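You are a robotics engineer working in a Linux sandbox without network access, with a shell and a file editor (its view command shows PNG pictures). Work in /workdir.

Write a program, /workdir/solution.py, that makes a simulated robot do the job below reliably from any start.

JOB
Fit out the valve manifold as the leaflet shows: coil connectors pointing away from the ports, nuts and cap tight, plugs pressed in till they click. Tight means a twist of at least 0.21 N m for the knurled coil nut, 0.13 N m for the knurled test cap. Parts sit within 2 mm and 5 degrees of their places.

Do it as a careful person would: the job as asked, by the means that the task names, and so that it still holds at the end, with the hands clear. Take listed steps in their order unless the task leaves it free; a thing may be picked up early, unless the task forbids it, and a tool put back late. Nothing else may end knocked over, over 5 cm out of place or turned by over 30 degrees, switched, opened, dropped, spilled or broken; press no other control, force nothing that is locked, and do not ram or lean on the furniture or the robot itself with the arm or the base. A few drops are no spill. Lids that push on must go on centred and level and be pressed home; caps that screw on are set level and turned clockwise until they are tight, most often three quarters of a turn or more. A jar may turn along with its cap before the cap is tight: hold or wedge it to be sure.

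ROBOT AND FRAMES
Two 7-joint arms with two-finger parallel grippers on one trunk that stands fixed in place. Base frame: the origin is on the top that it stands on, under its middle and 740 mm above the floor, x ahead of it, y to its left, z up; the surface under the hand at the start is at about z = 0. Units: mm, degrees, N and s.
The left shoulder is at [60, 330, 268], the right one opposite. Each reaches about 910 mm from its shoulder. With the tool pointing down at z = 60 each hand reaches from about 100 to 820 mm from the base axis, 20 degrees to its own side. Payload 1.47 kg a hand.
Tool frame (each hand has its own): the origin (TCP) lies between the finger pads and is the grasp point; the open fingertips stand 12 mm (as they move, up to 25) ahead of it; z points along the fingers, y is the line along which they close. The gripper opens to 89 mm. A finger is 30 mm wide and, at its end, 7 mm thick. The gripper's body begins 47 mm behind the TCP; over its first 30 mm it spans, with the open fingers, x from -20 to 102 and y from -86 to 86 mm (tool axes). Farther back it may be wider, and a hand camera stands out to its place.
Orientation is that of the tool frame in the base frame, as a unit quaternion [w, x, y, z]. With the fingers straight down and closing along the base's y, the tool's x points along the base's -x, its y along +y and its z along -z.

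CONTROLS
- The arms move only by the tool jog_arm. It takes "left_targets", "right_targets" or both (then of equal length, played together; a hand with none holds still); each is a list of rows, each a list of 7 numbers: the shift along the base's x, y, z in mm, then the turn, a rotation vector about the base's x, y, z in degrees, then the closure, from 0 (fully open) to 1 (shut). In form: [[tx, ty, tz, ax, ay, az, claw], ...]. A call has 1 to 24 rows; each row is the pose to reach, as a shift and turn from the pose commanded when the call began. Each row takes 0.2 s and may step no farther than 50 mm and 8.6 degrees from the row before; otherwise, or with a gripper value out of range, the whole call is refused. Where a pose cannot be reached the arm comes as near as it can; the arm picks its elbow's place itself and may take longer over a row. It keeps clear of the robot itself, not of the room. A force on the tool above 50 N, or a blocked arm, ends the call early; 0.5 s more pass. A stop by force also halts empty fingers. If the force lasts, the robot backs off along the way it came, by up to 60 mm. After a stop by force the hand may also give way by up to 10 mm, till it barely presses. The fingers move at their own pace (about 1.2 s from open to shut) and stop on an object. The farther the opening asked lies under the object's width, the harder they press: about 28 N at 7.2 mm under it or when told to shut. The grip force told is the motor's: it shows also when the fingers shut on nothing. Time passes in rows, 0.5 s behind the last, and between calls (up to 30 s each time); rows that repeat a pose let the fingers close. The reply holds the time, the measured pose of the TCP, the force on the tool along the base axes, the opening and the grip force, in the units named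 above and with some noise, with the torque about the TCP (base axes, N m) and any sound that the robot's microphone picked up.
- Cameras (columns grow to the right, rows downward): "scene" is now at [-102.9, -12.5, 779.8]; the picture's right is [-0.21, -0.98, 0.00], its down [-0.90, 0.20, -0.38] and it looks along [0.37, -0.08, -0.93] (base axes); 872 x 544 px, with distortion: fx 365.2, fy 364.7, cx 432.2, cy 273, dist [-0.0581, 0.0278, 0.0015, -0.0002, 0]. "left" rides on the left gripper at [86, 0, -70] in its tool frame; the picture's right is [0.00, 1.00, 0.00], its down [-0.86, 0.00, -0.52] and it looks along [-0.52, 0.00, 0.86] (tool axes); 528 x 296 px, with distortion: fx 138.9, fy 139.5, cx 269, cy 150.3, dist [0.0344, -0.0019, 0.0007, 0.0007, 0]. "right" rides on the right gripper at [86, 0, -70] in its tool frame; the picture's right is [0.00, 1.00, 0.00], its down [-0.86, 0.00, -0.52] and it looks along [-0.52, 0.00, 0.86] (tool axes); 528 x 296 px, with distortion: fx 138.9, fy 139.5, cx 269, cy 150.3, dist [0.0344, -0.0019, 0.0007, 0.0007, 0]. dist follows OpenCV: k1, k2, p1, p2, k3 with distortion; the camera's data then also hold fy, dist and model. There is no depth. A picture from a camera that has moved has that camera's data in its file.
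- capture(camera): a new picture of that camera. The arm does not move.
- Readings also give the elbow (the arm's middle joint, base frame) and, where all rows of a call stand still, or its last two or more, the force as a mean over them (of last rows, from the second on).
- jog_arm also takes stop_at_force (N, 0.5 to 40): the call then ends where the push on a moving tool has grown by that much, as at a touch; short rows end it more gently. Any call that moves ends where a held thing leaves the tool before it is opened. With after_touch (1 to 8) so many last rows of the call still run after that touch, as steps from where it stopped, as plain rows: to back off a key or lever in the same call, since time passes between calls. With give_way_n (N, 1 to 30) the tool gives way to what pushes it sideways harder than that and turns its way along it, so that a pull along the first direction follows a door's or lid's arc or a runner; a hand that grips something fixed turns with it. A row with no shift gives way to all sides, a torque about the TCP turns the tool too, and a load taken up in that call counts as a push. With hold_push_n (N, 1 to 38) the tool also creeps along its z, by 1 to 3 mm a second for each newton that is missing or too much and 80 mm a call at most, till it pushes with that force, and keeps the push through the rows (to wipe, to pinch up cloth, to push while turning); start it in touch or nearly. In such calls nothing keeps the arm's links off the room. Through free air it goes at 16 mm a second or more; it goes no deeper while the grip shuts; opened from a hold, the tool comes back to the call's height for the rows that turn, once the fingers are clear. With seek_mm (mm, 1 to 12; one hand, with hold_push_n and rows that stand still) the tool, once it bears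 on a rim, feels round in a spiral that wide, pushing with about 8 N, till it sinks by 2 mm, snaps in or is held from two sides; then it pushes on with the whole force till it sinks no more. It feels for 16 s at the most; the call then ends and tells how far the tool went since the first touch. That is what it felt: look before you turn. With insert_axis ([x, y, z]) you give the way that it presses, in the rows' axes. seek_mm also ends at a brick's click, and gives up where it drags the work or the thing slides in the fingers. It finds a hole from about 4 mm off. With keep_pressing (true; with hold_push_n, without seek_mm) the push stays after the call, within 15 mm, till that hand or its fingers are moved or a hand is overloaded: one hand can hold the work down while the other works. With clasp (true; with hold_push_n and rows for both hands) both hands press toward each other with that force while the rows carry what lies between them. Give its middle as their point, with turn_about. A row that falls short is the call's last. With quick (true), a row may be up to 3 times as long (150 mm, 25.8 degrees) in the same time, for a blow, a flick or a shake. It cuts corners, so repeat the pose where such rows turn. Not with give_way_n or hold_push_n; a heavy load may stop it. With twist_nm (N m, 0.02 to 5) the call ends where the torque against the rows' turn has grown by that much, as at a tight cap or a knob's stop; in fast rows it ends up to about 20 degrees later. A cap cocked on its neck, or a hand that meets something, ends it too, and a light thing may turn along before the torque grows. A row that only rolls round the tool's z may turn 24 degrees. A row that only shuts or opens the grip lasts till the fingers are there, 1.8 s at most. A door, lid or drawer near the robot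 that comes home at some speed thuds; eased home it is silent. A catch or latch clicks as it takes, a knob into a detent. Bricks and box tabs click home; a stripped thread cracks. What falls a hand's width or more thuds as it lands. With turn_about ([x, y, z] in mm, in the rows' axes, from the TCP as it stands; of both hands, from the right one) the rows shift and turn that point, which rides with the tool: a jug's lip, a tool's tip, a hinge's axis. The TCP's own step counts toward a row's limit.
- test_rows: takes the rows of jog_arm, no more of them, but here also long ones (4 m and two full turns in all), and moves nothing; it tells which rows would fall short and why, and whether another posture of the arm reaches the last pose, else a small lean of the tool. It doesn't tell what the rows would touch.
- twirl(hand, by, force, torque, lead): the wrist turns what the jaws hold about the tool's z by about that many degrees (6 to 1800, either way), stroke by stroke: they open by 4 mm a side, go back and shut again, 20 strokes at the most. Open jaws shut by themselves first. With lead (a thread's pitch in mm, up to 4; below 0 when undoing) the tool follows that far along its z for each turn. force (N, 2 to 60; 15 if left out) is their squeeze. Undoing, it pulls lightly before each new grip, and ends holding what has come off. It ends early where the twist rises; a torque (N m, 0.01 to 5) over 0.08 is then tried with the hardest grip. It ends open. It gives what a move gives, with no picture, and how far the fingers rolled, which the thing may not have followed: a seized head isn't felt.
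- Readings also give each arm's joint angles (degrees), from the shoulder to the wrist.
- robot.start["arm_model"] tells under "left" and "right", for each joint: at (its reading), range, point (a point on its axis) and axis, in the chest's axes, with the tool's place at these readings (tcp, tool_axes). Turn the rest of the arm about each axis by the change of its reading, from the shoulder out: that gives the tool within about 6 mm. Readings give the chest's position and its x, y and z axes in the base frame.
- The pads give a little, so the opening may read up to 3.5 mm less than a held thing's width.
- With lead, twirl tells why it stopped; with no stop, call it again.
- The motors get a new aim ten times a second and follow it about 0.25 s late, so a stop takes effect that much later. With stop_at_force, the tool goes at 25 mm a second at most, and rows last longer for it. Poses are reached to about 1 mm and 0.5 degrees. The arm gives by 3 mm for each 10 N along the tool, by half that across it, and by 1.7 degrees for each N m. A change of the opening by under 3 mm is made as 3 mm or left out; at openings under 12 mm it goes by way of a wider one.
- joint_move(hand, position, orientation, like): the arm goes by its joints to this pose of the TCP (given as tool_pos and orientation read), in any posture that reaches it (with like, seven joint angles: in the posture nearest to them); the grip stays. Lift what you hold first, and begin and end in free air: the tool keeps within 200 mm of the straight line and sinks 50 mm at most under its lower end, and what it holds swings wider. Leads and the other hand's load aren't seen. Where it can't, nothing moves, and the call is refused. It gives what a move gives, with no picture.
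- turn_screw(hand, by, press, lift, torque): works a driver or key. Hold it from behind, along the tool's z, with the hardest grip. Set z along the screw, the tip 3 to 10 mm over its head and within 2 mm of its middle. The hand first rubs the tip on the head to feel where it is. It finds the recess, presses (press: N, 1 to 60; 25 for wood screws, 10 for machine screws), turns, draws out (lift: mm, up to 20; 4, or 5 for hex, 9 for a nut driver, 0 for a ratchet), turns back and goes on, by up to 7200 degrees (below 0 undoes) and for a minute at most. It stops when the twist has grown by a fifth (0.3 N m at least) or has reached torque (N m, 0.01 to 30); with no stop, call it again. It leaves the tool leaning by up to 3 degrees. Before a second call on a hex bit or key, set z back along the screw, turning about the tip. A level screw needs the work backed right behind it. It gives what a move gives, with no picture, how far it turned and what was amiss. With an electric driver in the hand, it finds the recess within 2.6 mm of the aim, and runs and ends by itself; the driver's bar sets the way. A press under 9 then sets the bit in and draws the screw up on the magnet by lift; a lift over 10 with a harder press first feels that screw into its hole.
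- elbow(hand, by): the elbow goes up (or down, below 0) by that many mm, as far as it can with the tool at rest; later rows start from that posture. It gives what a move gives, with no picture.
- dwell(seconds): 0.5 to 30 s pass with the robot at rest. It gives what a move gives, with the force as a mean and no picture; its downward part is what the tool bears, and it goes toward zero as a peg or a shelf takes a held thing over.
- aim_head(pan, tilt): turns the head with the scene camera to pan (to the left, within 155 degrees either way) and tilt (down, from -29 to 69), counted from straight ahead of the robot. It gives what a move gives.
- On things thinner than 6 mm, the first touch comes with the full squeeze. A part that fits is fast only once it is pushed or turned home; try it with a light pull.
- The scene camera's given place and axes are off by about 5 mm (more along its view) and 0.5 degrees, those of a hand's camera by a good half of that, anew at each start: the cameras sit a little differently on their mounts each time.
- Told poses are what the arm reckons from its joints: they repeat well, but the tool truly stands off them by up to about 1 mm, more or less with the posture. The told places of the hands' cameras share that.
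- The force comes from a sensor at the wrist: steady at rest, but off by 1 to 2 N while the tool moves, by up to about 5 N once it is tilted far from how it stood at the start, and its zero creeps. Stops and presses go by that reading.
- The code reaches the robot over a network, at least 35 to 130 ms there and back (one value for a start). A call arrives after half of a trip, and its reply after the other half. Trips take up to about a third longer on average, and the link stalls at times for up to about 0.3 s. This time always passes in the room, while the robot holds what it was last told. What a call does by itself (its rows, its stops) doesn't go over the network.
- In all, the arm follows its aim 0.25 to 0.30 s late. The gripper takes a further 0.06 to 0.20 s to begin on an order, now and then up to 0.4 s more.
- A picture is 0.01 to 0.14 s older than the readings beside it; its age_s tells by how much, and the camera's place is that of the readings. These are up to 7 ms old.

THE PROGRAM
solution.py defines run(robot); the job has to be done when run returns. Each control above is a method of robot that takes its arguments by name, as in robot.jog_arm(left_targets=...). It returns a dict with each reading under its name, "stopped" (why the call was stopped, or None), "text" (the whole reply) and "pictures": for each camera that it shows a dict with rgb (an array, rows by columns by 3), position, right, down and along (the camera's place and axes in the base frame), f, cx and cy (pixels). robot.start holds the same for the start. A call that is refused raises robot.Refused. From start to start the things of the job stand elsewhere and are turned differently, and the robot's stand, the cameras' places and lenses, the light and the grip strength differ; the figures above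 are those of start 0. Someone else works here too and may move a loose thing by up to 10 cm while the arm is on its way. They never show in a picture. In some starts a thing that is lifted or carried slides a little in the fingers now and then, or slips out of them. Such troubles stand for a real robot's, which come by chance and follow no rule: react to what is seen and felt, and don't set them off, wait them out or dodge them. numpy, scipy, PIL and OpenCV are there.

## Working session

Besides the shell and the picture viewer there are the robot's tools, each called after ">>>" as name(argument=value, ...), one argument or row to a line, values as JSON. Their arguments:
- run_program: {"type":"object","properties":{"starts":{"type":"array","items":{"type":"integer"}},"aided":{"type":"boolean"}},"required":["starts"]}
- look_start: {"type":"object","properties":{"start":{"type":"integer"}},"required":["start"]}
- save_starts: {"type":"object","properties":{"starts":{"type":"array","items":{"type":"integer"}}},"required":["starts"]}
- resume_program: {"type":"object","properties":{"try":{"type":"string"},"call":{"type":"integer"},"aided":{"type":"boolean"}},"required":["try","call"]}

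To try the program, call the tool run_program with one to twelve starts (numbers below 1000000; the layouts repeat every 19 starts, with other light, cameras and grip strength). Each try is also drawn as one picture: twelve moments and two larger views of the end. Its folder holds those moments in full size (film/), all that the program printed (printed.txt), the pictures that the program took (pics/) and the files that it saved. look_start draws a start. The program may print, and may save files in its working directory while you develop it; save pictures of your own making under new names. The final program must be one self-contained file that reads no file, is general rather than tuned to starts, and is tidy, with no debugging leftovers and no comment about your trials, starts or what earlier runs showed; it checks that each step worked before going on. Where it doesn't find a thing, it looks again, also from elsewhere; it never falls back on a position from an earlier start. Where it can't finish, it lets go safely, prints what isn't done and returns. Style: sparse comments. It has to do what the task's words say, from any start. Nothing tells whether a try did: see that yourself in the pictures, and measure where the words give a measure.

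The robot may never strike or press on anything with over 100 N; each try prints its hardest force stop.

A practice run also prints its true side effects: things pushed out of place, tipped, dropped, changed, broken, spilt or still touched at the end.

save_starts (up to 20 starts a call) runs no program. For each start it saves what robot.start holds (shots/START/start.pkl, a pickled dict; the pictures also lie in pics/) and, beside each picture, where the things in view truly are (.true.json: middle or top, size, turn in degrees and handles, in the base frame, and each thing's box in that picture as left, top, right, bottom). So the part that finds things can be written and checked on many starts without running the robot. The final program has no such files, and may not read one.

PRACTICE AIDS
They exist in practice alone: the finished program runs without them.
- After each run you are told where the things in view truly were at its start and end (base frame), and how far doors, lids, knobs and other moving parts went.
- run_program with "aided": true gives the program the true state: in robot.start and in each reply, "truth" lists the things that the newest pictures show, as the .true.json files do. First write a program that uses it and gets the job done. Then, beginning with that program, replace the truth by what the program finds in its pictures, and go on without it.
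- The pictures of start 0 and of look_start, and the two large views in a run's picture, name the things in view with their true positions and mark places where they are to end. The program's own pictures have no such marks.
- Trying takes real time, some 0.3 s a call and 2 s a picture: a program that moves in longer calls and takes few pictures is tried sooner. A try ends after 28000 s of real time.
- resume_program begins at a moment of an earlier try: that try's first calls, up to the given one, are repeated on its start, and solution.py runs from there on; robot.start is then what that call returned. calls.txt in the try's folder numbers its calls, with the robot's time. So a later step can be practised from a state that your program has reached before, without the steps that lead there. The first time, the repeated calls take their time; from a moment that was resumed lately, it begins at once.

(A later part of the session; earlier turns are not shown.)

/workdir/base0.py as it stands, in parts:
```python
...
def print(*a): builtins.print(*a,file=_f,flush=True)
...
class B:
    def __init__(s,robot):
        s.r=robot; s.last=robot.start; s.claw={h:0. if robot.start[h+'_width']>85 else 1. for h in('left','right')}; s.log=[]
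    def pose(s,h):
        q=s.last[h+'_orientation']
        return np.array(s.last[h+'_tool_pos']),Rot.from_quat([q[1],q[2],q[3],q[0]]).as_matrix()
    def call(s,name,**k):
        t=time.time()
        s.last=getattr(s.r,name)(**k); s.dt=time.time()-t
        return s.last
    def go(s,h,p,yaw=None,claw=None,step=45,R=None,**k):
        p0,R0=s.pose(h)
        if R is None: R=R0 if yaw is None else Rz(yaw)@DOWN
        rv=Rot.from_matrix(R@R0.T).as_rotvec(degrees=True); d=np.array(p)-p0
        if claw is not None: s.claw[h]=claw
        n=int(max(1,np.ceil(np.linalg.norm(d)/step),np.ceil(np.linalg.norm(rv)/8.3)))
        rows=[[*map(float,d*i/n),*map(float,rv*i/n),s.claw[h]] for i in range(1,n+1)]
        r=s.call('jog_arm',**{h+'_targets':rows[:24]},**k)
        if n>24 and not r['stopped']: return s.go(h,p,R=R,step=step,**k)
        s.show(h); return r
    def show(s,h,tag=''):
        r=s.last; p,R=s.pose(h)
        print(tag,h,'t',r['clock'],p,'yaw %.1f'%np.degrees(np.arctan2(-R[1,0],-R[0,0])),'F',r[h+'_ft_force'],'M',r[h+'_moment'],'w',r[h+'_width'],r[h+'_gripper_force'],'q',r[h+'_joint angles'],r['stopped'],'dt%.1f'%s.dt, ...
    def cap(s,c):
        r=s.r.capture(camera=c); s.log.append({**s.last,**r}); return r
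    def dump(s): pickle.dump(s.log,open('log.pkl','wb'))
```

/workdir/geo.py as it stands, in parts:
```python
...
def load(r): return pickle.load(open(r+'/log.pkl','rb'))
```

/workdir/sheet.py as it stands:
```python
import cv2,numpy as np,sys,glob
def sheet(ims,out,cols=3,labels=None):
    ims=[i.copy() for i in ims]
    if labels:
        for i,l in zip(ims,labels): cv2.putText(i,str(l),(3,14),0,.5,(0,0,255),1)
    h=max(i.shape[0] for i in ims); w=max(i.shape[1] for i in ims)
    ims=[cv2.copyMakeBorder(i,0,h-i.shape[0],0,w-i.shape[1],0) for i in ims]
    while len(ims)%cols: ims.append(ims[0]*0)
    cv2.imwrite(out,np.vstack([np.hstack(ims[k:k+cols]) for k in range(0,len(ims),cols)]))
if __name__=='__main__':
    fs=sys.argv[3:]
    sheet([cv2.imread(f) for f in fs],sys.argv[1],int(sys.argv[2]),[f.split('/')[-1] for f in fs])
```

View /workdir/v/a.png

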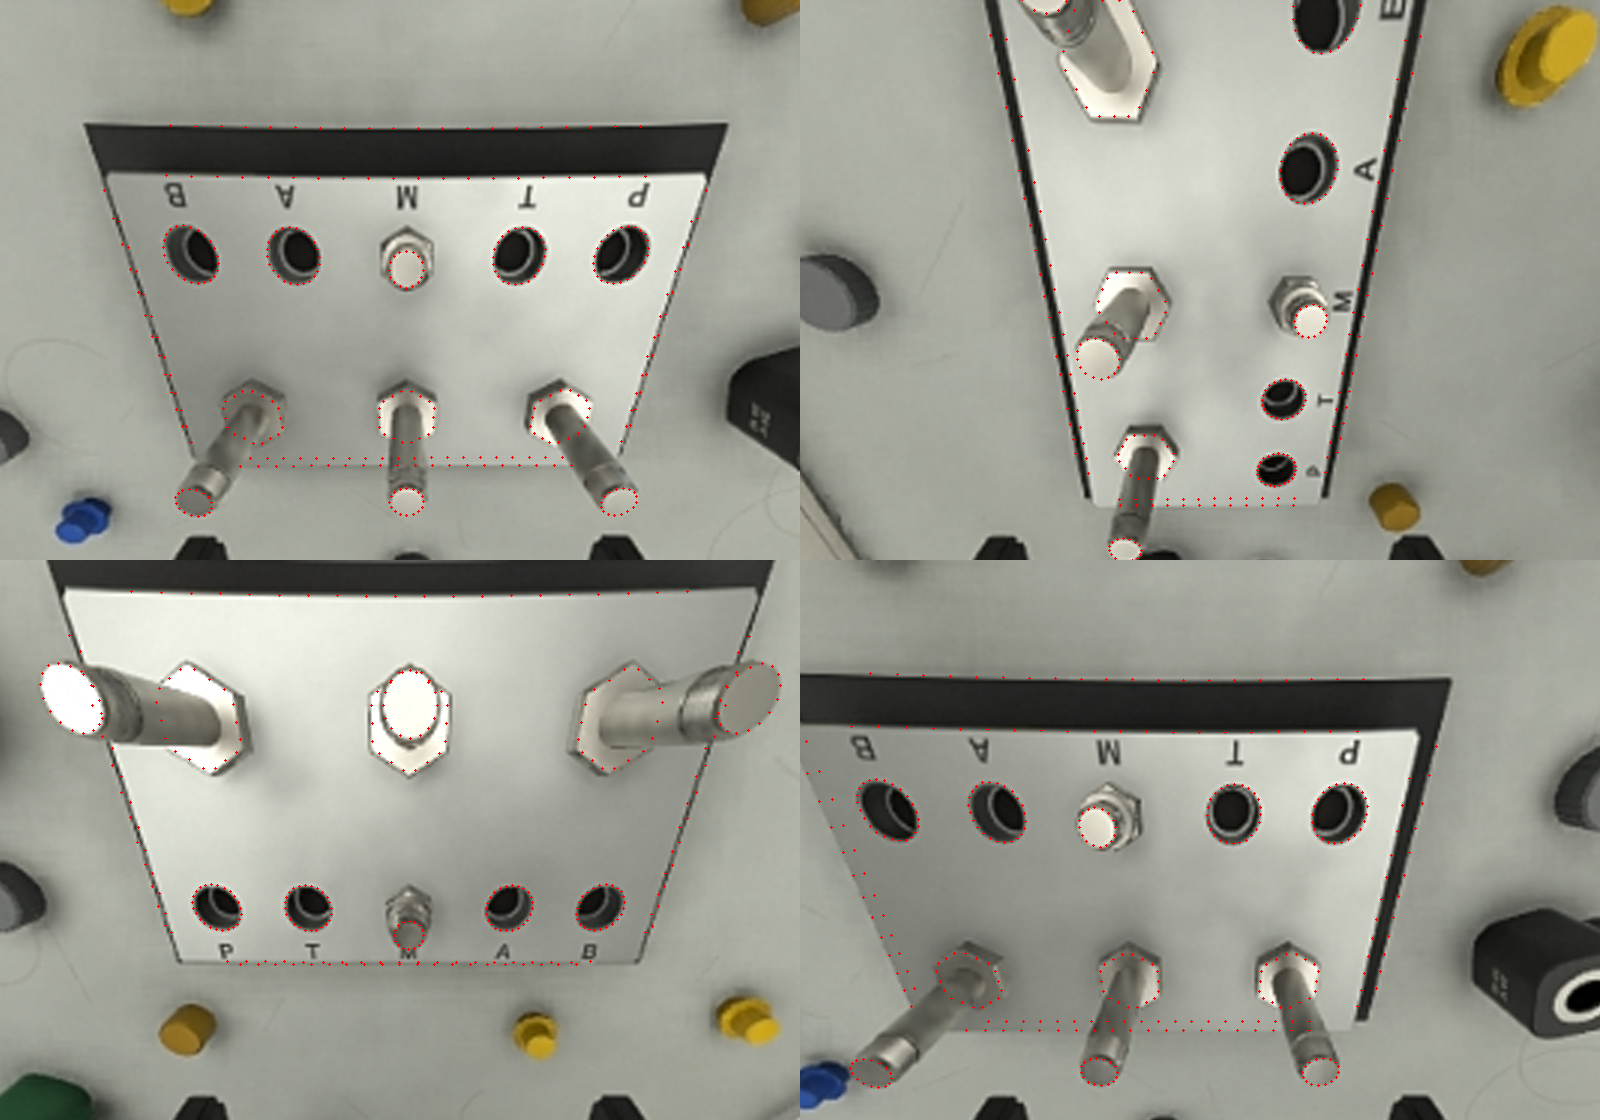

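```bash
cd /workdir; python3 - <<'E'
s=open('base0.py').read()
s=s.replace("r=s.call('jog_arm',**{h+'_targets':rows[:24]},**k)","if not k and n<24: rows.append(rows[-1])\n        r=s.call('jog_arm',**{h+'_targets':rows[:24]},**k)")
s=s.replace("'q',r[h+'_joint angles'],","'q7',r[h+'_joint angles'][6],").replace(",list(r.get('pictures',{}) or {}))",",extra(r))")
s+='''
def extra(r):
    return {k:v for k,v in r.items() if not(k.startswith(('left_','right_','chest','head')) or 'joints allow' in k or k in('stopped','text','clock','truth','pictures'))}, [l for l in r['text'].split('\\n') if ':' not in l and l]
def grip(b,h,w):
    c=1. if w<=0 else float(np.clip(1-(w-1)/87.8,0,1)); b.claw[h]=c
    b.call('jog_arm',**{h+'_targets':[[0,0,0,0,0,0,c]]}); b.show(h,'grip%g'%w)
def rel(b,h,d,**k): return b.go(h,b.pose(h)[0]+d,**k)
'''
open('base0.py','w').write(s)
E
cat base0.py > solution.py; cat >> solution.py <<'E'
def run(robot):
    b=B(robot); h='left'; M=np.array([263.9,-49.8,0])
    b.go('right',[380,-350,250],0)
    for (x,y,yaw,sy) in [(295.8,127.1,107,0),(283.2,231.6,44,62)]:
        b.go(h,[x,y,160],yaw,claw=.3); b.go(h,[x,y,100],yaw); b.cap(h); b.go(h,[x,y,46],yaw); grip(b,h,0); b.cap(h)
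        b.go(h,[x,y,160],yaw); b.cap(h)
        b.go(h,M+[26,sy,160],0); b.go(h,M+[26,sy,148],0); b.cap(h)
        b.go(h,M+[26,sy,130],0,stop_at_force=5)
        b.go(h,M+[26,sy,80],0,stop_at_force=5); b.cap(h)
        grip(b,h,46); rel(b,h,[0,0,70]); b.cap(h)
    x,y=228,130.2
    b.go(h,[x,y,160],60,claw=.45); b.go(h,[x,y,27.7],60); grip(b,h,0); b.cap(h); b.go(h,[x,y,135],60); b.cap(h)
    b.go(h,M+[26,0,135],60); b.cap(h); b.go(h,M+[26,0,105],60,stop_at_force=4); b.cap(h)
    for i in range(4):
        r=b.call('twirl',hand=h,by=360,lead=1.5,torque=.3); b.show(h,'twirl'); print(r['text'])
    b.cap(h); rel(b,h,[0,0,50]); b.cap(h)
    print([t for t in b.last['truth'] if abs(t['centre'][0]-280)<60 and abs(t['centre'][1]+50)<100])
    b.dump()
E
cat > show.py <<'E'
import sys,pickle,cv2,numpy as np,glob
from sheet import sheet
R=sys.argv[1] if sys.argv[1]!='-' else sorted(glob.glob('runs/*'))[-1]
L=pickle.load(open(R+'/log.pkl','rb'))
ims=[list(l['pictures'].values())[0]['rgb'][:,:,::-1] for l in L]
sel=eval(sys.argv[2]) if len(sys.argv)>2 else range(len(ims))
sheet([cv2.resize((255*(ims[i][50:290,150:390]/255.)**.7).astype('u1'),None,fx=1.6,fy=1.6,interpolation=cv2.INTER_CUBIC) for i in sel],'v/a.png',4,list(sel))
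E
```

```text
(no output)
```

>>> run_program(
  starts=[0],
  aided=true,
)

```text
start 0: the program ran to its end; ended at 172 s after 52 calls; force stops 0; side effects: none; picture: runs/007_start0/film.png
truly, at the start (base frame, mm): solenoid coil middle [294.0, 136.0, 22.0], turned 17.0 degrees; solenoid coil middle [99.0, 155.0, 22.0], turned 155.0 degrees; solenoid coil middle [291.0, 238.0, 22.0], turned -46.0 degrees; knurled coil nut middle [229.0, 130.0, 8.0], turned -145.0 degrees; knurled coil nut middle [319.0, -258.0, 8.0], turned -179.0 degrees; knurled coil nut middle [420.0, -47.0, 8.0], turned 40.0 degrees; knurled test cap middle [160.0, 66.0, 10.0], turned 12.0 degrees; port plug middle [189.0, -341.0, 12.0], turned 144.0 degrees; port plug middle [370.0, -229.0, 12.0], turned -57.0 degrees; port plug middle [168.0, -222.0, 12.0], turned 148.0 degrees; port plug middle [158.0, -118.0, 12.0], turned 162.0 degrees; leaflet middle [582.0, -68.0, 133.0], turned -87.0 degrees; valve manifold middle [265.0, -50.0, 50.0], turned -90.0 degrees; insulating tape middle [600.0, -600.0, 10.0], turned -90.0 degrees; box of nitrile gloves middle [620.0, 480.0, 33.0], turned -84.0 degrees
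truly, at the end (base frame, mm): solenoid coil middle [301.0, -51.0, 65.0], turned -93.0 degrees; solenoid coil middle [99.0, 155.0, 22.0], turned 155.0 degrees; solenoid coil middle [300.0, 12.0, 65.0], turned -90.0 degrees; knurled coil nut middle [291.0, -50.0, 98.0], turned -143.0 degrees; knurled coil nut middle [319.0, -258.0, 8.0], turned -179.0 degrees; knurled coil nut middle [420.0, -47.0, 8.0], turned 40.0 degrees; knurled test cap middle [160.0, 66.0, 10.0], turned 12.0 degrees; port plug middle [189.0, -341.0, 12.0], turned 144.0 degrees; port plug middle [370.0, -229.0, 12.0], turned -57.0 degrees; port plug middle [168.0, -222.0, 12.0], turned 148.0 degrees; port plug middle [158.0, -118.0, 12.0], turned 162.0 degrees; valve manifold middle [265.0, -50.0, 50.0], turned -90.0 degrees; leaflet middle [582.0, -68.0, 133.0], turned -87.0 degrees; insulating tape middle [600.0, -600.0, 10.0], turned -90.0 degrees
```

```bash
cd /workdir; R=$(ls -d runs/* | tail -1); grep -vE "^(left|right|chest|head|clock)" $R/out.txt | sed 's/({}, \[\])//; s/ left//' | cut -c1-420; python3 show.py - "[1,2,3,4,5,9,10,11,12,13,14,15,16,17]"
```

```text
 right t 1.4 [ 380.4 -350.4  250. ] yaw -0.1 F [0.0, 0.2, 0.1] M [-0.01, 0.01, 0.0] w 88.8 0.1 q7 -151.1 None dt1.4 
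 t 4.9 [295.2 127.8 159.7] yaw 107.1 F [0.0, 0.3, -0.5] M [-0.05, 0.01, 0.0] w 62.0 0.1 q7 -37.1 None dt4.0 
 t 6.2 [296.3 126.8 100.7] yaw 107.0 F [0.0, 0.0, -0.7] M [0.0, -0.01, 0.0] w 62.0 0.0 q7 -37.0 None dt1.4 
 t 7.6 [295.6 126.7  45.2] yaw 106.9 F [-0.3, 0.1, -0.2] M [-0.03, -0.05, 0.01] w 62.0 0.0 q7 -35.5 None dt1.3 
grip0 t 9.6 [295.7 126.6  45.3] yaw 106.9 F [-0.1, 0.3, -0.3] M [-0.05, -0.02, 0.0] w 38.0 27.7 q7 -35.5 None dt2.7 
 t 11.2 [296.  127.7 160.3] yaw 107.0 F [0.1, 0.0, -2.7] M [0.0, 0.01, 0.0] w 38.0 28.1 q7 -37.3 None dt2.6 
 t 14.8 [290.  -49.7 160. ] yaw -0.0 F [0.0, 0.4, -2.6] M [-0.06, 0.0, 0.0] w 38.0 27.4 q7 -121.7 None dt7.0 
 t 15.9 [289.7 -49.9 148.7] yaw -0.0 F [0.2, 0.5, -2.0] M [-0.08, 0.03, 0.01] w 38.0 27.5 q7 -120.8 None dt1.4 
 t 17.4 [290.8 -50.1 131. ] yaw 0.1 F [2.6, -0.2, 0.6] M [-0.05, -0.12, 0.01] w 38.0 27.7 q7 -120.2 None dt2.7 
 t 18.5 [290.7 -50.1 130.9] yaw 0.1 F [2.6, -0.6, -1.3] M [-0.04, -0.09, 0.0] w 38.0 28.2 q7 -120.0 stopped in row 1 (left hand): the force on the tool changed by as much as was asked; the commanded pose now lies on the row's line, as far along as the tool got dt3.0 ({'stopped in row 1 (left hand)': "the force on the tool changed by as much as was asked; the commanded pose now lies on the row's line, as far along as 
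grip46 t 20.3 [289.7 -50.  130.9] yaw 0.1 F [-0.3, 0.1, -0.6] M [-0.02, -0.04, 0.0] w 45.5 0.1 q7 -120.4 None dt1.3 
 t 21.6 [289.8 -49.5 200.7] yaw 0.1 F [-0.4, 0.2, -0.7] M [-0.04, -0.07, 0.01] w 45.5 0.0 q7 -121.7 None dt1.3 
 t 24.0 [283.  231.2 159.2] yaw 44.0 F [0.0, -0.3, -0.4] M [0.05, 0.0, 0.0] w 62.7 0.2 q7 -110.2 None dt2.6 
 t 25.2 [283.6 231.  100.8] yaw 43.9 F [0.4, 0.4, -0.1] M [-0.08, 0.06, -0.01] w 62.7 0.0 q7 -109.8 None dt2.3 
 t 26.6 [282.6 232.3  45.5] yaw 43.9 F [-0.3, 0.4, 0.2] M [-0.07, -0.05, 0.0] w 62.7 0.1 q7 -110.7 None dt1.0 
grip0 t 29.1 [283.2 232.   46.4] yaw 43.9 F [-0.9, 0.2, 0.2] M [-0.03, -0.04, 0.0] w 38.0 27.7 q7 -110.6 None dt2.6 
 t 30.7 [283.1 231.6 159.1] yaw 43.9 F [0.4, 0.0, -2.3] M [-0.01, 0.06, 0.0] w 38.0 28.0 q7 -109.7 None dt2.5 
 t 33.0 [289.8  12.2 160.2] yaw 0.2 F [-0.5, 0.2, -2.9] M [-0.03, -0.07, 0.0] w 38.0 28.1 q7 -126.7 None dt3.3 
 t 34.1 [289.9  12.6 147.4] yaw 0.0 F [0.4, 0.0, -2.6] M [-0.01, 0.07, 0.01] w 38.0 27.6 q7 -126.7 None dt2.0 
 t 35.6 [290.4  11.6 131.1] yaw -0.0 F [0.8, -0.2, -1.8] M [-0.09, 0.04, 0.0] w 38.0 27.9 q7 -126.4 None dt2.4 
 t 38.4 [290.5  11.6  89.6] yaw -0.0 F [0.9, -0.8, -2.3] M [-0.05, -0.02, 0.0] w 38.0 27.8 q7 -126.0 stopped in row 2 (left hand): the force on the tool changed by as much as was asked; the commanded pose now lies on the row's line, as far along as the tool got dt5.6 ({'stopped in row 2 (left hand)': "the force on the tool changed by as much as was asked; the commanded pose now lies on the row's line, as far along as
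grip46 t 39.6 [289.6  12.1  89.3] yaw -0.0 F [-0.2, -0.1, -0.6] M [0.0, -0.03, 0.0] w 45.5 0.0 q7 -125.9 None dt1.5 
 t 41.0 [289.2  12.3 159.5] yaw -0.0 F [-0.2, 0.9, -0.5] M [-0.14, -0.04, 0.0] w 45.5 0.0 q7 -126.9 None dt2.3 
 t 43.6 [228.9 130.2 159.8] yaw 59.9 F [-0.1, 0.4, -0.3] M [-0.08, -0.03, 0.0] w 48.8 0.0 q7 -77.3 None dt2.9 
 t 45.0 [227.5 130.   27.9] yaw 59.8 F [0.2, 0.1, -0.6] M [-0.03, 0.02, 0.0] w 48.8 0.0 q7 -76.1 None dt1.8 
grip0 t 46.5 [227.4 130.1  27.8] yaw 59.8 F [0.4, 0.2, -0.4] M [-0.05, 0.04, 0.0] w 28.1 28.0 q7 -76.1 None dt3.0 
 t 48.2 [228.  130.7 135.5] yaw 60.4 F [0.4, 0.3, -0.6] M [-0.05, 0.05, -0.01] w 28.1 27.6 q7 -76.4 None dt1.9 
 t 50.1 [290.7 -50.9 134.6] yaw 59.9 F [0.3, 0.3, -0.6] M [-0.04, 0.04, 0.01] w 28.1 27.7 q7 -60.3 None dt3.0 
 t 52.0 [291.2 -50.2 122.5] yaw 60.0 F [2.7, -0.4, 0.0] M [-0.11, 0.04, 0.0] w 28.1 28.0 q7 -59.8 stopped in row 1 (left hand): the force on the tool changed by as much as was asked; the commanded pose now lies on the row's line, as far along as the tool got dt2.9 ({'stopped in row 1 (left hand)': "the force on the tool changed by as much as was asked; the commanded pose now lies on the row's line, as far along as th
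twirl t 81.2 [291.3 -50.3 120.5] yaw 60.2 F [0.4, 0.1, -0.1] M [-0.02, 0.07, 0.01] w 41.6 0.0 q7 -58.6 None dt42.5 ({'fingers rolled': 360.0, 'strokes': 4}, [])
fingers rolled: 360.0
strokes: 4
twirl t 110.9 [290.9 -50.6 120. ] yaw 60.3 F [0.6, 0.4, -0.5] M [-0.06, 0.09, 0.0] w 41.6 0.1 q7 -57.7 None dt42.7 ({'fingers rolled': 360.0, 'strokes': 4}, [])
fingers rolled: 360.0
strokes: 4
twirl t 140.5 [290.7 -50.7 118.7] yaw 59.9 F [0.3, 0.0, -0.6] M [-0.01, 0.03, -0.01] w 41.9 0.1 q7 -57.3 None dt44.1 ({'fingers rolled': 360.0, 'strokes': 4}, [])
fingers rolled: 360.0
strokes: 4
twirl t 170.2 [290.7 -50.5 116.8] yaw 59.8 F [0.1, -0.1, -0.8] M [0.02, 0.01, 0.0] w 41.9 0.0 q7 -56.8 None dt45.7 ({'fingers rolled': 360.0, 'strokes': 4}, [])
fingers rolled: 360.0
strokes: 4
 t 171.5 [290.4 -50.4 167.2] yaw 59.8 F [0.1, 0.2, -0.7] M [-0.04, 0.02, -0.01] w 0.0 22.3 q7 -60.4 None dt1.7 
[{'name': 'solenoid coil', 'centre': [301.0, -51.0, 65.0], 'size': [38.0, 57.0, 44.0], 'yaw': -93.0, 'tilt': 0, 'foot_top_z': [43.0, 87.0]}, {'name': 'solenoid coil', 'centre': [300.0, 12.0, 65.0], 'size': [38.0, 57.0, 44.0], 'yaw': -90.0, 'tilt': 0, 'foot_top_z': [43.0, 87.0]}, {'name': 'knurled coil nut', 'centre': [291.0, -50.0, 98.0], 'size': [28.0, 28.0, 16.0], 'yaw': -143.0, 'tilt': 0, 'foot_top_z': [90.0, 106.
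```

View /workdir/v/a.png

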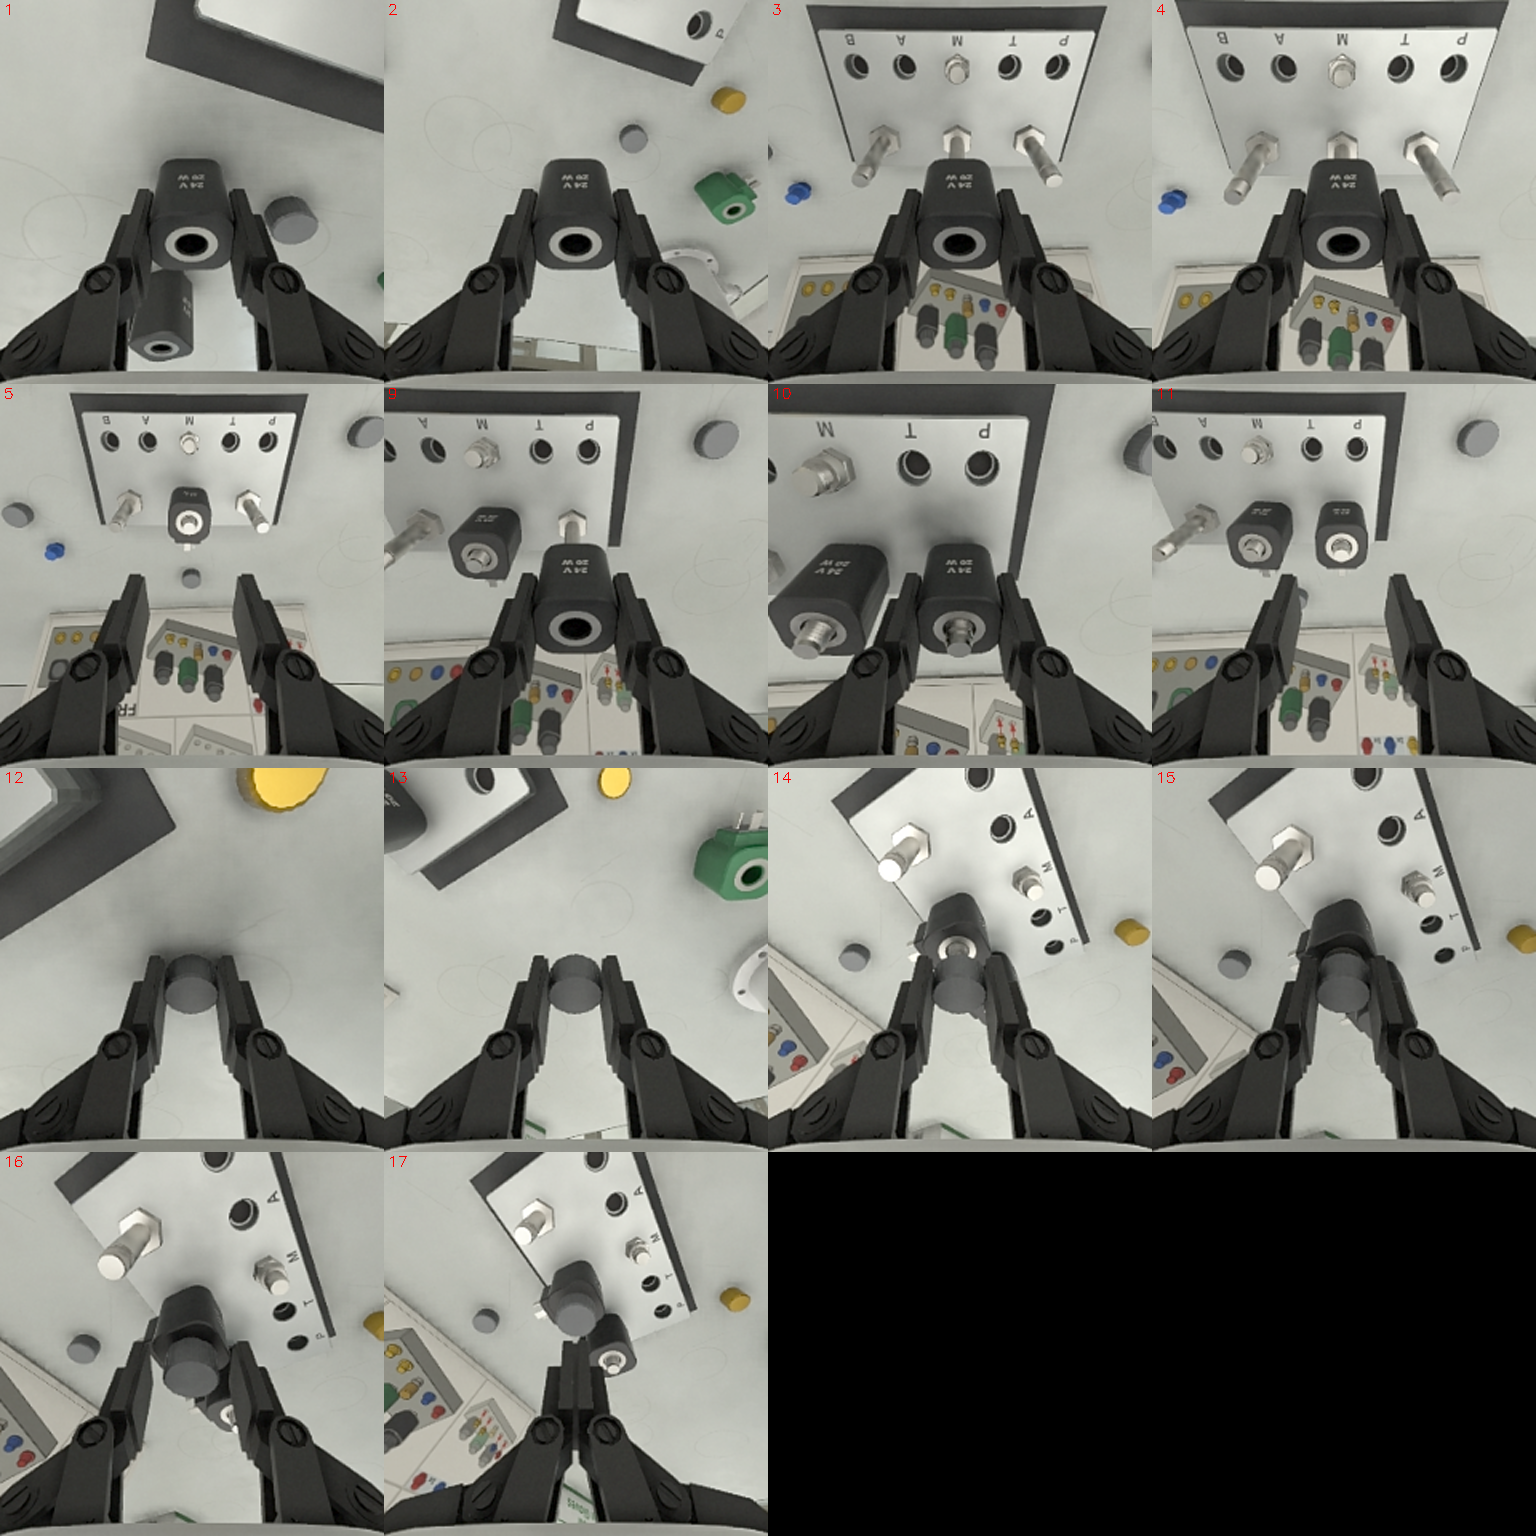

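```bash
cd /workdir; tail -14 runs/007_start0/calls.txt | cut -c1-150; cat base0.py > solution.py; cat >> solution.py <<'E'
def run(robot):
    b=B(robot); h='left'; M=np.array([263.9,-49.8,0])
    def turn(a,claw,step=24,dz=0,**k):
        n=int(np.ceil(abs(a)/step)); b.claw[h]=claw
        b.call('jog_arm',left_targets=[[0,0,dz*i/n,0,0,a*i/n,claw] for i in range(1,n+1)],**k); b.show(h,'turn%g'%a)
    b.show(h)
    b.call('jog_arm',left_targets=[[0,0,0,0,0,0,1]]*4,hold_push_n=5); b.show(h,'push')
    for i in range(12):
        grip(b,h,36); turn(270 if i else 240,b.claw[h]); grip(b,h,0)
        turn(-270,1,hold_push_n=3,twist_nm=.1)
        if b.last['stopped']: break
    for i in range(10):
        turn(-2,1); b.call('dwell',seconds=.5); b.show(h)
        if abs(b.last['left_moment'][2])>.3: break
    grip(b,h,40); rel(b,h,[0,0,50]); b.cap(h)
    b.dump()
E
python3 - <<'E'
for f in('base0.py','solution.py'):
    s=open('/workdir/'+f).read()
    s=s.replace("or k in('stopped'","or k.startswith('stopped') or k in('stopped'").replace("r['stopped'],'dt","(r['stopped'] or '')[:110],'dt")
    open('/workdir/'+f,'w').write(s)
E
```

```text
39 46.6 s capture
40 48.2 s jog_arm
41 48.3 s capture
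42 50.1 s jog_arm
43 50.5 s capture
44 52.0 s jog_arm
45 52.1 s capture
46 81.2 s twirl
47 110.9 s twirl
48 140.5 s twirl
49 170.2 s twirl
50 170.3 s capture
51 171.5 s jog_arm
52 171.6 s capture
```

>>> resume_program(
  try="007_start0",
  call=44,
  aided=true,
)

```text
start 0: the program crashed; ended at 52 s after 0 calls; force stops 0; side effects: sm nut1 is still touched; picture: runs/008_start0/film.png
truly, at the start (base frame, mm): solenoid coil middle [294.0, 136.0, 22.0], turned 17.0 degrees; solenoid coil middle [99.0, 155.0, 22.0], turned 155.0 degrees; solenoid coil middle [291.0, 238.0, 22.0], turned -46.0 degrees; knurled coil nut middle [229.0, 130.0, 8.0], turned -145.0 degrees; knurled coil nut middle [319.0, -258.0, 8.0], turned -179.0 degrees; knurled coil nut middle [420.0, -47.0, 8.0], turned 40.0 degrees; knurled test cap middle [160.0, 66.0, 10.0], turned 12.0 degrees; port plug middle [189.0, -341.0, 12.0], turned 144.0 degrees; port plug middle [370.0, -229.0, 12.0], turned -57.0 degrees; port plug middle [168.0, -222.0, 12.0], turned 148.0 degrees; port plug middle [158.0, -118.0, 12.0], turned 162.0 degrees; leaflet middle [582.0, -68.0, 133.0], turned -87.0 degrees; valve manifold middle [265.0, -50.0, 50.0], turned -90.0 degrees; insulating tape middle [600.0, -600.0, 10.0], turned -90.0 degrees; box of nitrile gloves middle [620.0, 480.0, 33.0], turned -84.0 degrees
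truly, at the end (base frame, mm): solenoid coil middle [301.0, -51.0, 65.0], turned -93.0 degrees; solenoid coil middle [99.0, 155.0, 22.0], turned 155.0 degrees; solenoid coil middle [300.0, 12.0, 65.0], turned -90.0 degrees; knurled coil nut middle [291.0, -50.0, 103.0], turned -143.0 degrees; knurled coil nut middle [319.0, -258.0, 8.0], turned -179.0 degrees; knurled coil nut middle [420.0, -47.0, 8.0], turned 40.0 degrees; knurled test cap middle [160.0, 66.0, 10.0], turned 12.0 degrees; port plug middle [189.0, -341.0, 12.0], turned 144.0 degrees; port plug middle [370.0, -229.0, 12.0], turned -57.0 degrees; port plug middle [168.0, -222.0, 12.0], turned 148.0 degrees; port plug middle [158.0, -118.0, 12.0], turned 162.0 degrees; valve manifold middle [265.0, -50.0, 50.0], turned -90.0 degrees; leaflet middle [582.0, -68.0, 133.0], turned -87.0 degrees; insulating tape middle [600.0, -600.0, 10.0], turned -90.0 degrees
Traceback (most recent call last):
  File "solution.py", line 48, in run
    b.show(h)
    ~~~~~~^^^
  File "solution.py", line 32, in show
    print(tag,h,'t',r['clock'],p,'yaw %.1f'%np.degrees(np.arctan2(-R[1,0],-R[0,0])),'F',r[h+'_ft_force'],'M',r[h+'_moment'],'w',r[h+'_width'],r[h+'_gripper_force'],'q7',r[h+'_joint angles'][6],(r['stopped'] or '')[:110],'dt%.1f'%s.dt,extra(r))
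                                                                                                                                                                                                                                     ^^^^
AttributeError: 'B' object has no attribute 'dt'
```

```bash
cd /workdir; cat > o.sh <<'E'
R=${1:-$(ls -d runs/* | tail -1)}; grep -vE "^(left|right|chest|head|clock)" $R/out.txt | sed 's/({}, \[\])//; s/ left//' | cut -c1-300
E
sh o.sh
```

```text
(no output)
```

```bash
cd /workdir; sed -i 's/s.r=robot; s.last/s.dt=0; s.r=robot; s.last/' base0.py solution.py
```

```text
(no output)
```

>>> resume_program(
  try="007_start0",
  call=44,
  aided=true,
)

```text
start 0: the program ran to its end; ended at 105 s after 36 calls; force stops 0; side effects: none; picture: runs/009_start0/film.png
truly, at the start (base frame, mm): solenoid coil middle [294.0, 136.0, 22.0], turned 17.0 degrees; solenoid coil middle [99.0, 155.0, 22.0], turned 155.0 degrees; solenoid coil middle [291.0, 238.0, 22.0], turned -46.0 degrees; knurled coil nut middle [229.0, 130.0, 8.0], turned -145.0 degrees; knurled coil nut middle [319.0, -258.0, 8.0], turned -179.0 degrees; knurled coil nut middle [420.0, -47.0, 8.0], turned 40.0 degrees; knurled test cap middle [160.0, 66.0, 10.0], turned 12.0 degrees; port plug middle [189.0, -341.0, 12.0], turned 144.0 degrees; port plug middle [370.0, -229.0, 12.0], turned -57.0 degrees; port plug middle [168.0, -222.0, 12.0], turned 148.0 degrees; port plug middle [158.0, -118.0, 12.0], turned 162.0 degrees; leaflet middle [582.0, -68.0, 133.0], turned -87.0 degrees; valve manifold middle [265.0, -50.0, 50.0], turned -90.0 degrees; insulating tape middle [600.0, -600.0, 10.0], turned -90.0 degrees; box of nitrile gloves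 middle [620.0, 480.0, 33.0], turned -84.0 degrees
truly, at the end (base frame, mm): solenoid coil middle [297.0, -57.0, 65.0], turned -138.0 degrees; solenoid coil middle [99.0, 155.0, 22.0], turned 155.0 degrees; solenoid coil middle [300.0, 12.0, 65.0], turned -90.0 degrees; knurled coil nut middle [291.0, -50.0, 100.0], turned 155.0 degrees; knurled coil nut middle [319.0, -258.0, 8.0], turned -179.0 degrees; knurled coil nut middle [420.0, -47.0, 8.0], turned 40.0 degrees; knurled test cap middle [160.0, 66.0, 10.0], turned 12.0 degrees; port plug middle [189.0, -341.0, 12.0], turned 144.0 degrees; port plug middle [370.0, -229.0, 12.0], turned -57.0 degrees; port plug middle [168.0, -222.0, 12.0], turned 148.0 degrees; port plug middle [158.0, -118.0, 12.0], turned 162.0 degrees; valve manifold middle [265.0, -50.0, 50.0], turned -90.0 degrees; leaflet middle [582.0, -68.0, 133.0], turned -87.0 degrees; insulating tape middle [600.0, -600.0, 10.0], turned -90.0 degrees
```

```bash
cd /workdir; sh o.sh | grep -v "^grip"
```

```text
 t 52.0 [291.3 -50.2 122.5] yaw 60.0 F [2.7, -0.4, 0.0] M [-0.11, 0.04, 0.0] w 28.1 28.0 q7 -59.8 stopped in row 1 (left hand): the force on the tool changed by as much as was asked; the commanded pose now li dt0.0 ({'arm_model': {'left': {'at': [39.71, -11.11, -13.09, 122.65, -2.67, 68.11, -152.25]
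push t 53.5 [291.3 -50.2 122.5] yaw 60.0 F [0.7, 2.5, 6.0] M [-0.03, 0.03, 0.01] w 28.1 26.9 q7 -59.8  dt1.9 
turn240 t 58.9 [290.3 -49.7 119.8] yaw -59.9 F [0.0, -0.1, -0.6] M [0.0, 0.0, -0.01] w 35.6 0.1 q7 149.4  dt3.4 
turn-270 t 63.6 [290.1 -50.9 118.8] yaw 29.8 F [1.3, 1.1, 4.3] M [0.13, 0.15, 0.02] w 27.7 27.8 q7 -95.2  dt6.5 
turn270 t 68.3 [289.9 -50.1 115.7] yaw -60.0 F [-0.3, 0.2, -1.1] M [-0.03, -0.04, -0.01] w 35.6 0.0 q7 168.6  dt3.0 
turn-270 t 73.0 [290.4 -50.9 115.5] yaw 29.5 F [1.2, 0.1, 3.5] M [0.04, 0.07, 0.03] w 27.7 27.9 q7 -94.3  dt8.5 
turn270 t 77.4 [289.9 -49.4 113. ] yaw -59.9 F [0.3, 0.3, -0.3] M [-0.06, 0.04, -0.01] w 35.6 0.1 q7 173.7  dt2.3 
turn-270 t 82.1 [290.8 -51.7 112.6] yaw 75.9 F [1.5, 0.3, 0.2] M [0.04, 0.03, -0.03] w 27.7 28.0 q7 -47.3 stopped in row 12 (left hand): the torque grew by the amount asked; the commanded pose is now the measured one dt10.0 
turn-2 t 83.0 [290.7 -51.8 112.6] yaw 74.2 F [0.3, 0.3, 0.0] M [0.0, -0.03, -0.01] w 27.7 28.3 q7 -48.9  dt2.0 
 t 84.2 [290.7 -51.7 112.6] yaw 74.2 F [-0.1, 0.2, 0.2] M [-0.03, -0.03, -0.02] w 27.7 28.0 q7 -49.0  dt2.8 
turn-2 t 85.1 [290.7 -51.7 112.6] yaw 72.2 F [-0.3, 0.5, -0.8] M [-0.1, -0.04, 0.01] w 27.7 28.0 q7 -51.0  dt3.4 
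 t 86.2 [290.7 -51.7 112.6] yaw 72.2 F [-0.4, 0.4, -0.5] M [-0.04, -0.03, -0.03] w 27.7 28.0 q7 -51.1  dt2.4 
turn-2 t 87.1 [290.7 -51.7 112.6] yaw 70.0 F [0.0, 0.6, -0.4] M [-0.07, 0.04, 0.0] w 27.7 27.8 q7 -53.2  dt2.0 
 t 88.2 [290.7 -51.7 112.6] yaw 70.0 F [0.3, 0.3, -0.4] M [-0.04, 0.08, -0.01] w 27.7 28.2 q7 -53.2  dt2.1 
turn-2 t 89.1 [290.6 -51.6 112.5] yaw 68.0 F [-0.1, -0.2, -0.2] M [0.04, 0.0, 0.01] w 27.7 28.0 q7 -55.3  dt2.3 
 t 90.2 [290.6 -51.6 112.5] yaw 67.8 F [0.0, 0.1, -0.2] M [0.0, 0.04, 0.0] w 27.7 27.9 q7 -55.4  dt2.0 
turn-2 t 91.1 [290.6 -51.6 112.5] yaw 66.0 F [-0.2, 0.1, -0.5] M [-0.01, 0.0, 0.02] w 27.7 28.4 q7 -57.4  dt3.1 
 t 92.2 [290.6 -51.6 112.5] yaw 66.0 F [-0.3, 0.2, -0.3] M [-0.02, 0.01, 0.01] w 27.7 27.7 q7 -57.4  dt2.3 
turn-2 t 93.1 [290.5 -51.6 112.5] yaw 64.0 F [0.0, 0.7, 0.3] M [-0.08, 0.04, 0.02] w 27.7 28.0 q7 -59.3  dt2.1 
 t 94.2 [290.5 -51.6 112.5] yaw 64.0 F [0.1, 0.4, 0.1] M [-0.04, 0.04, 0.01] w 27.7 27.9 q7 -59.3  dt2.5 
turn-2 t 95.1 [290.5 -51.6 112.5] yaw 62.2 F [0.3, 0.7, 0.1] M [-0.09, 0.08, 0.03] w 27.7 28.2 q7 -61.1  dt1.9 
 t 96.2 [290.5 -51.6 112.5] yaw 62.2 F [0.3, 0.3, 0.0] M [-0.03, 0.08, 0.02] w 27.7 27.8 q7 -61.1  dt2.5 
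turn-2 t 97.0 [290.5 -51.5 112.5] yaw 60.2 F [0.1, 0.3, -0.2] M [-0.06, 0.07, 0.03] w 27.7 27.5 q7 -63.1  dt3.2 
 t 98.2 [290.5 -51.5 112.5] yaw 60.2 F [0.3, 0.4, -0.3] M [-0.05, 0.09, 0.02] w 27.7 28.0 q7 -63.1  dt2.6 
turn-2 t 99.0 [290.4 -51.5 112.5] yaw 58.3 F [-0.2, 0.6, -0.3] M [-0.07, 0.01, 0.04] w 27.7 28.0 q7 -65.0  dt2.7 
 t 100.1 [290.4 -51.5 112.5] yaw 58.2 F [-0.4, 0.6, -0.3] M [-0.07, 0.0, 0.02] w 27.7 28.0 q7 -65.1  dt3.1 
turn-2 t 101.0 [290.4 -51.5 112.5] yaw 56.1 F [-0.1, 0.4, -0.7] M [-0.04, 0.04, 0.03] w 27.7 27.3 q7 -67.1  dt2.5 
 t 102.1 [290.4 -51.5 112.5] yaw 56.1 F [-0.2, 0.1, -0.5] M [0.0, 0.03, 0.02] w 27.7 27.9 q7 -67.1  dt2.6 
 t 104.7 [290.5 -51.5 162.5] yaw 56.1 F [0.4, 0.3, -0.1] M [-0.05, 0.06, -0.01] w 39.6 0.2 q7 -65.3  dt1.4 
```

```bash
cd /workdir; sed -i "s/'clock','truth'/'clock','arm_model','truth'/" base0.py; cat base0.py > solution.py; cat >> solution.py <<'E'
def run(robot):
    b=B(robot); h='left'; M=np.array([263.9,-49.8,0])
    C=lambda w: 1-(w-1)/87.8
    def rows(a,claw,step=24,a0=0,d=(0,0,0)):
        n=int(np.ceil(abs(a)/step))
        return [[*d,0,0,a0+a*i/n,claw] for i in range(1,n+1)]
    def jog(r,tag,**k):
        b.claw[h]=r[-1][-1]; b.call('jog_arm',left_targets=r,**k); b.show(h,tag)
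    jog([[0,0,-.7,0,0,0,1]]+rows(-90,1,d=(0,0,-.7)),'first')
    back=280; done=90
    for i in range(12):
        p=b.pose(h)[0]; d=list(map(float,np.array([290.6,-50.4,122.3-1.25*(done+140)/360])-p))
        try: jog([[0,0,0,0,0,0,C(34)],[*d,0,0,0,C(34)]]+rows(back,C(34),40,d=d)+[[*d,0,0,back,C(34)],[*d,0,0,back,1]],'back',quick=True)
        except robot.Refused as e:
            print(e); jog([[0,0,0,0,0,0,C(34)],[*d,0,0,0,C(34)]]+rows(back,C(34),24,d=d)+[[*d,0,0,back,C(34)],[*d,0,0,back,1]],'back')
        jog(rows(-back,1),'fwd',twist_nm=.08); done+=back
        if b.last['stopped']: break
    print(done)
    for i in range(14):
        jog([[0,0,0,0,0,-3,1]]*3,'step')
        if abs(b.last['left_moment'][2])>.7: break
    grip(b,h,40); rel(b,h,[0,0,50]); b.cap(h)
    print([t for t in b.last['truth'] if abs(t['centre'][0]-280)<60 and abs(t['centre'][1]+50)<40 and 'nut' in t['name']])
    b.dump()
E
```

```text
(no output)
```

>>> resume_program(
  try="007_start0",
  call=44,
  aided=true,
)

```text
start 0: the program ran to its end; ended at 158 s after 45 calls; force stops 0; side effects: none; picture: runs/010_start0/film.png
truly, at the start (base frame, mm): solenoid coil middle [294.0, 136.0, 22.0], turned 17.0 degrees; solenoid coil middle [99.0, 155.0, 22.0], turned 155.0 degrees; solenoid coil middle [291.0, 238.0, 22.0], turned -46.0 degrees; knurled coil nut middle [229.0, 130.0, 8.0], turned -145.0 degrees; knurled coil nut middle [319.0, -258.0, 8.0], turned -179.0 degrees; knurled coil nut middle [420.0, -47.0, 8.0], turned 40.0 degrees; knurled test cap middle [160.0, 66.0, 10.0], turned 12.0 degrees; port plug middle [189.0, -341.0, 12.0], turned 144.0 degrees; port plug middle [370.0, -229.0, 12.0], turned -57.0 degrees; port plug middle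 [168.0, -222.0, 12.0], turned 148.0 degrees; port plug middle [158.0, -118.0, 12.0], turned 162.0 degrees; leaflet middle [582.0, -68.0, 133.0], turned -87.0 degrees; valve manifold middle [265.0, -50.0, 50.0], turned -90.0 degrees; insulating tape middle [600.0, -600.0, 10.0], turned -90.0 degrees; box of nitrile gloves middle [620.0, 480.0, 33.0], turned -84.0 degrees
truly, at the end (base frame, mm): solenoid coil middle [300.0, -50.0, 65.0], turned -93.0 degrees; solenoid coil middle [99.0, 155.0, 22.0], turned 155.0 degrees; solenoid coil middle [300.0, 13.0, 65.0], turned -90.0 degrees; knurled coil nut middle [291.0, -50.0, 98.0], turned 69.0 degrees; knurled coil nut middle [319.0, -258.0, 8.0], turned -179.0 degrees; knurled coil nut middle [420.0, -47.0, 8.0], turned 40.0 degrees; knurled test cap middle [160.0, 66.0, 10.0], turned 12.0 degrees; port plug middle [189.0, -341.0, 12.0], turned 144.0 degrees; port plug middle [370.0, -229.0, 12.0], turned -57.0 degrees; port plug middle [168.0, -222.0, 12.0], turned 148.0 degrees; port plug middle [158.0, -118.0, 12.0], turned 162.0 degrees; valve manifold middle [265.0, -50.0, 50.0], turned -90.0 degrees; leaflet middle [582.0, -68.0, 133.0], turned -87.0 degrees; insulating tape middle [600.0, -600.0, 10.0], turned -90.0 degrees
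```

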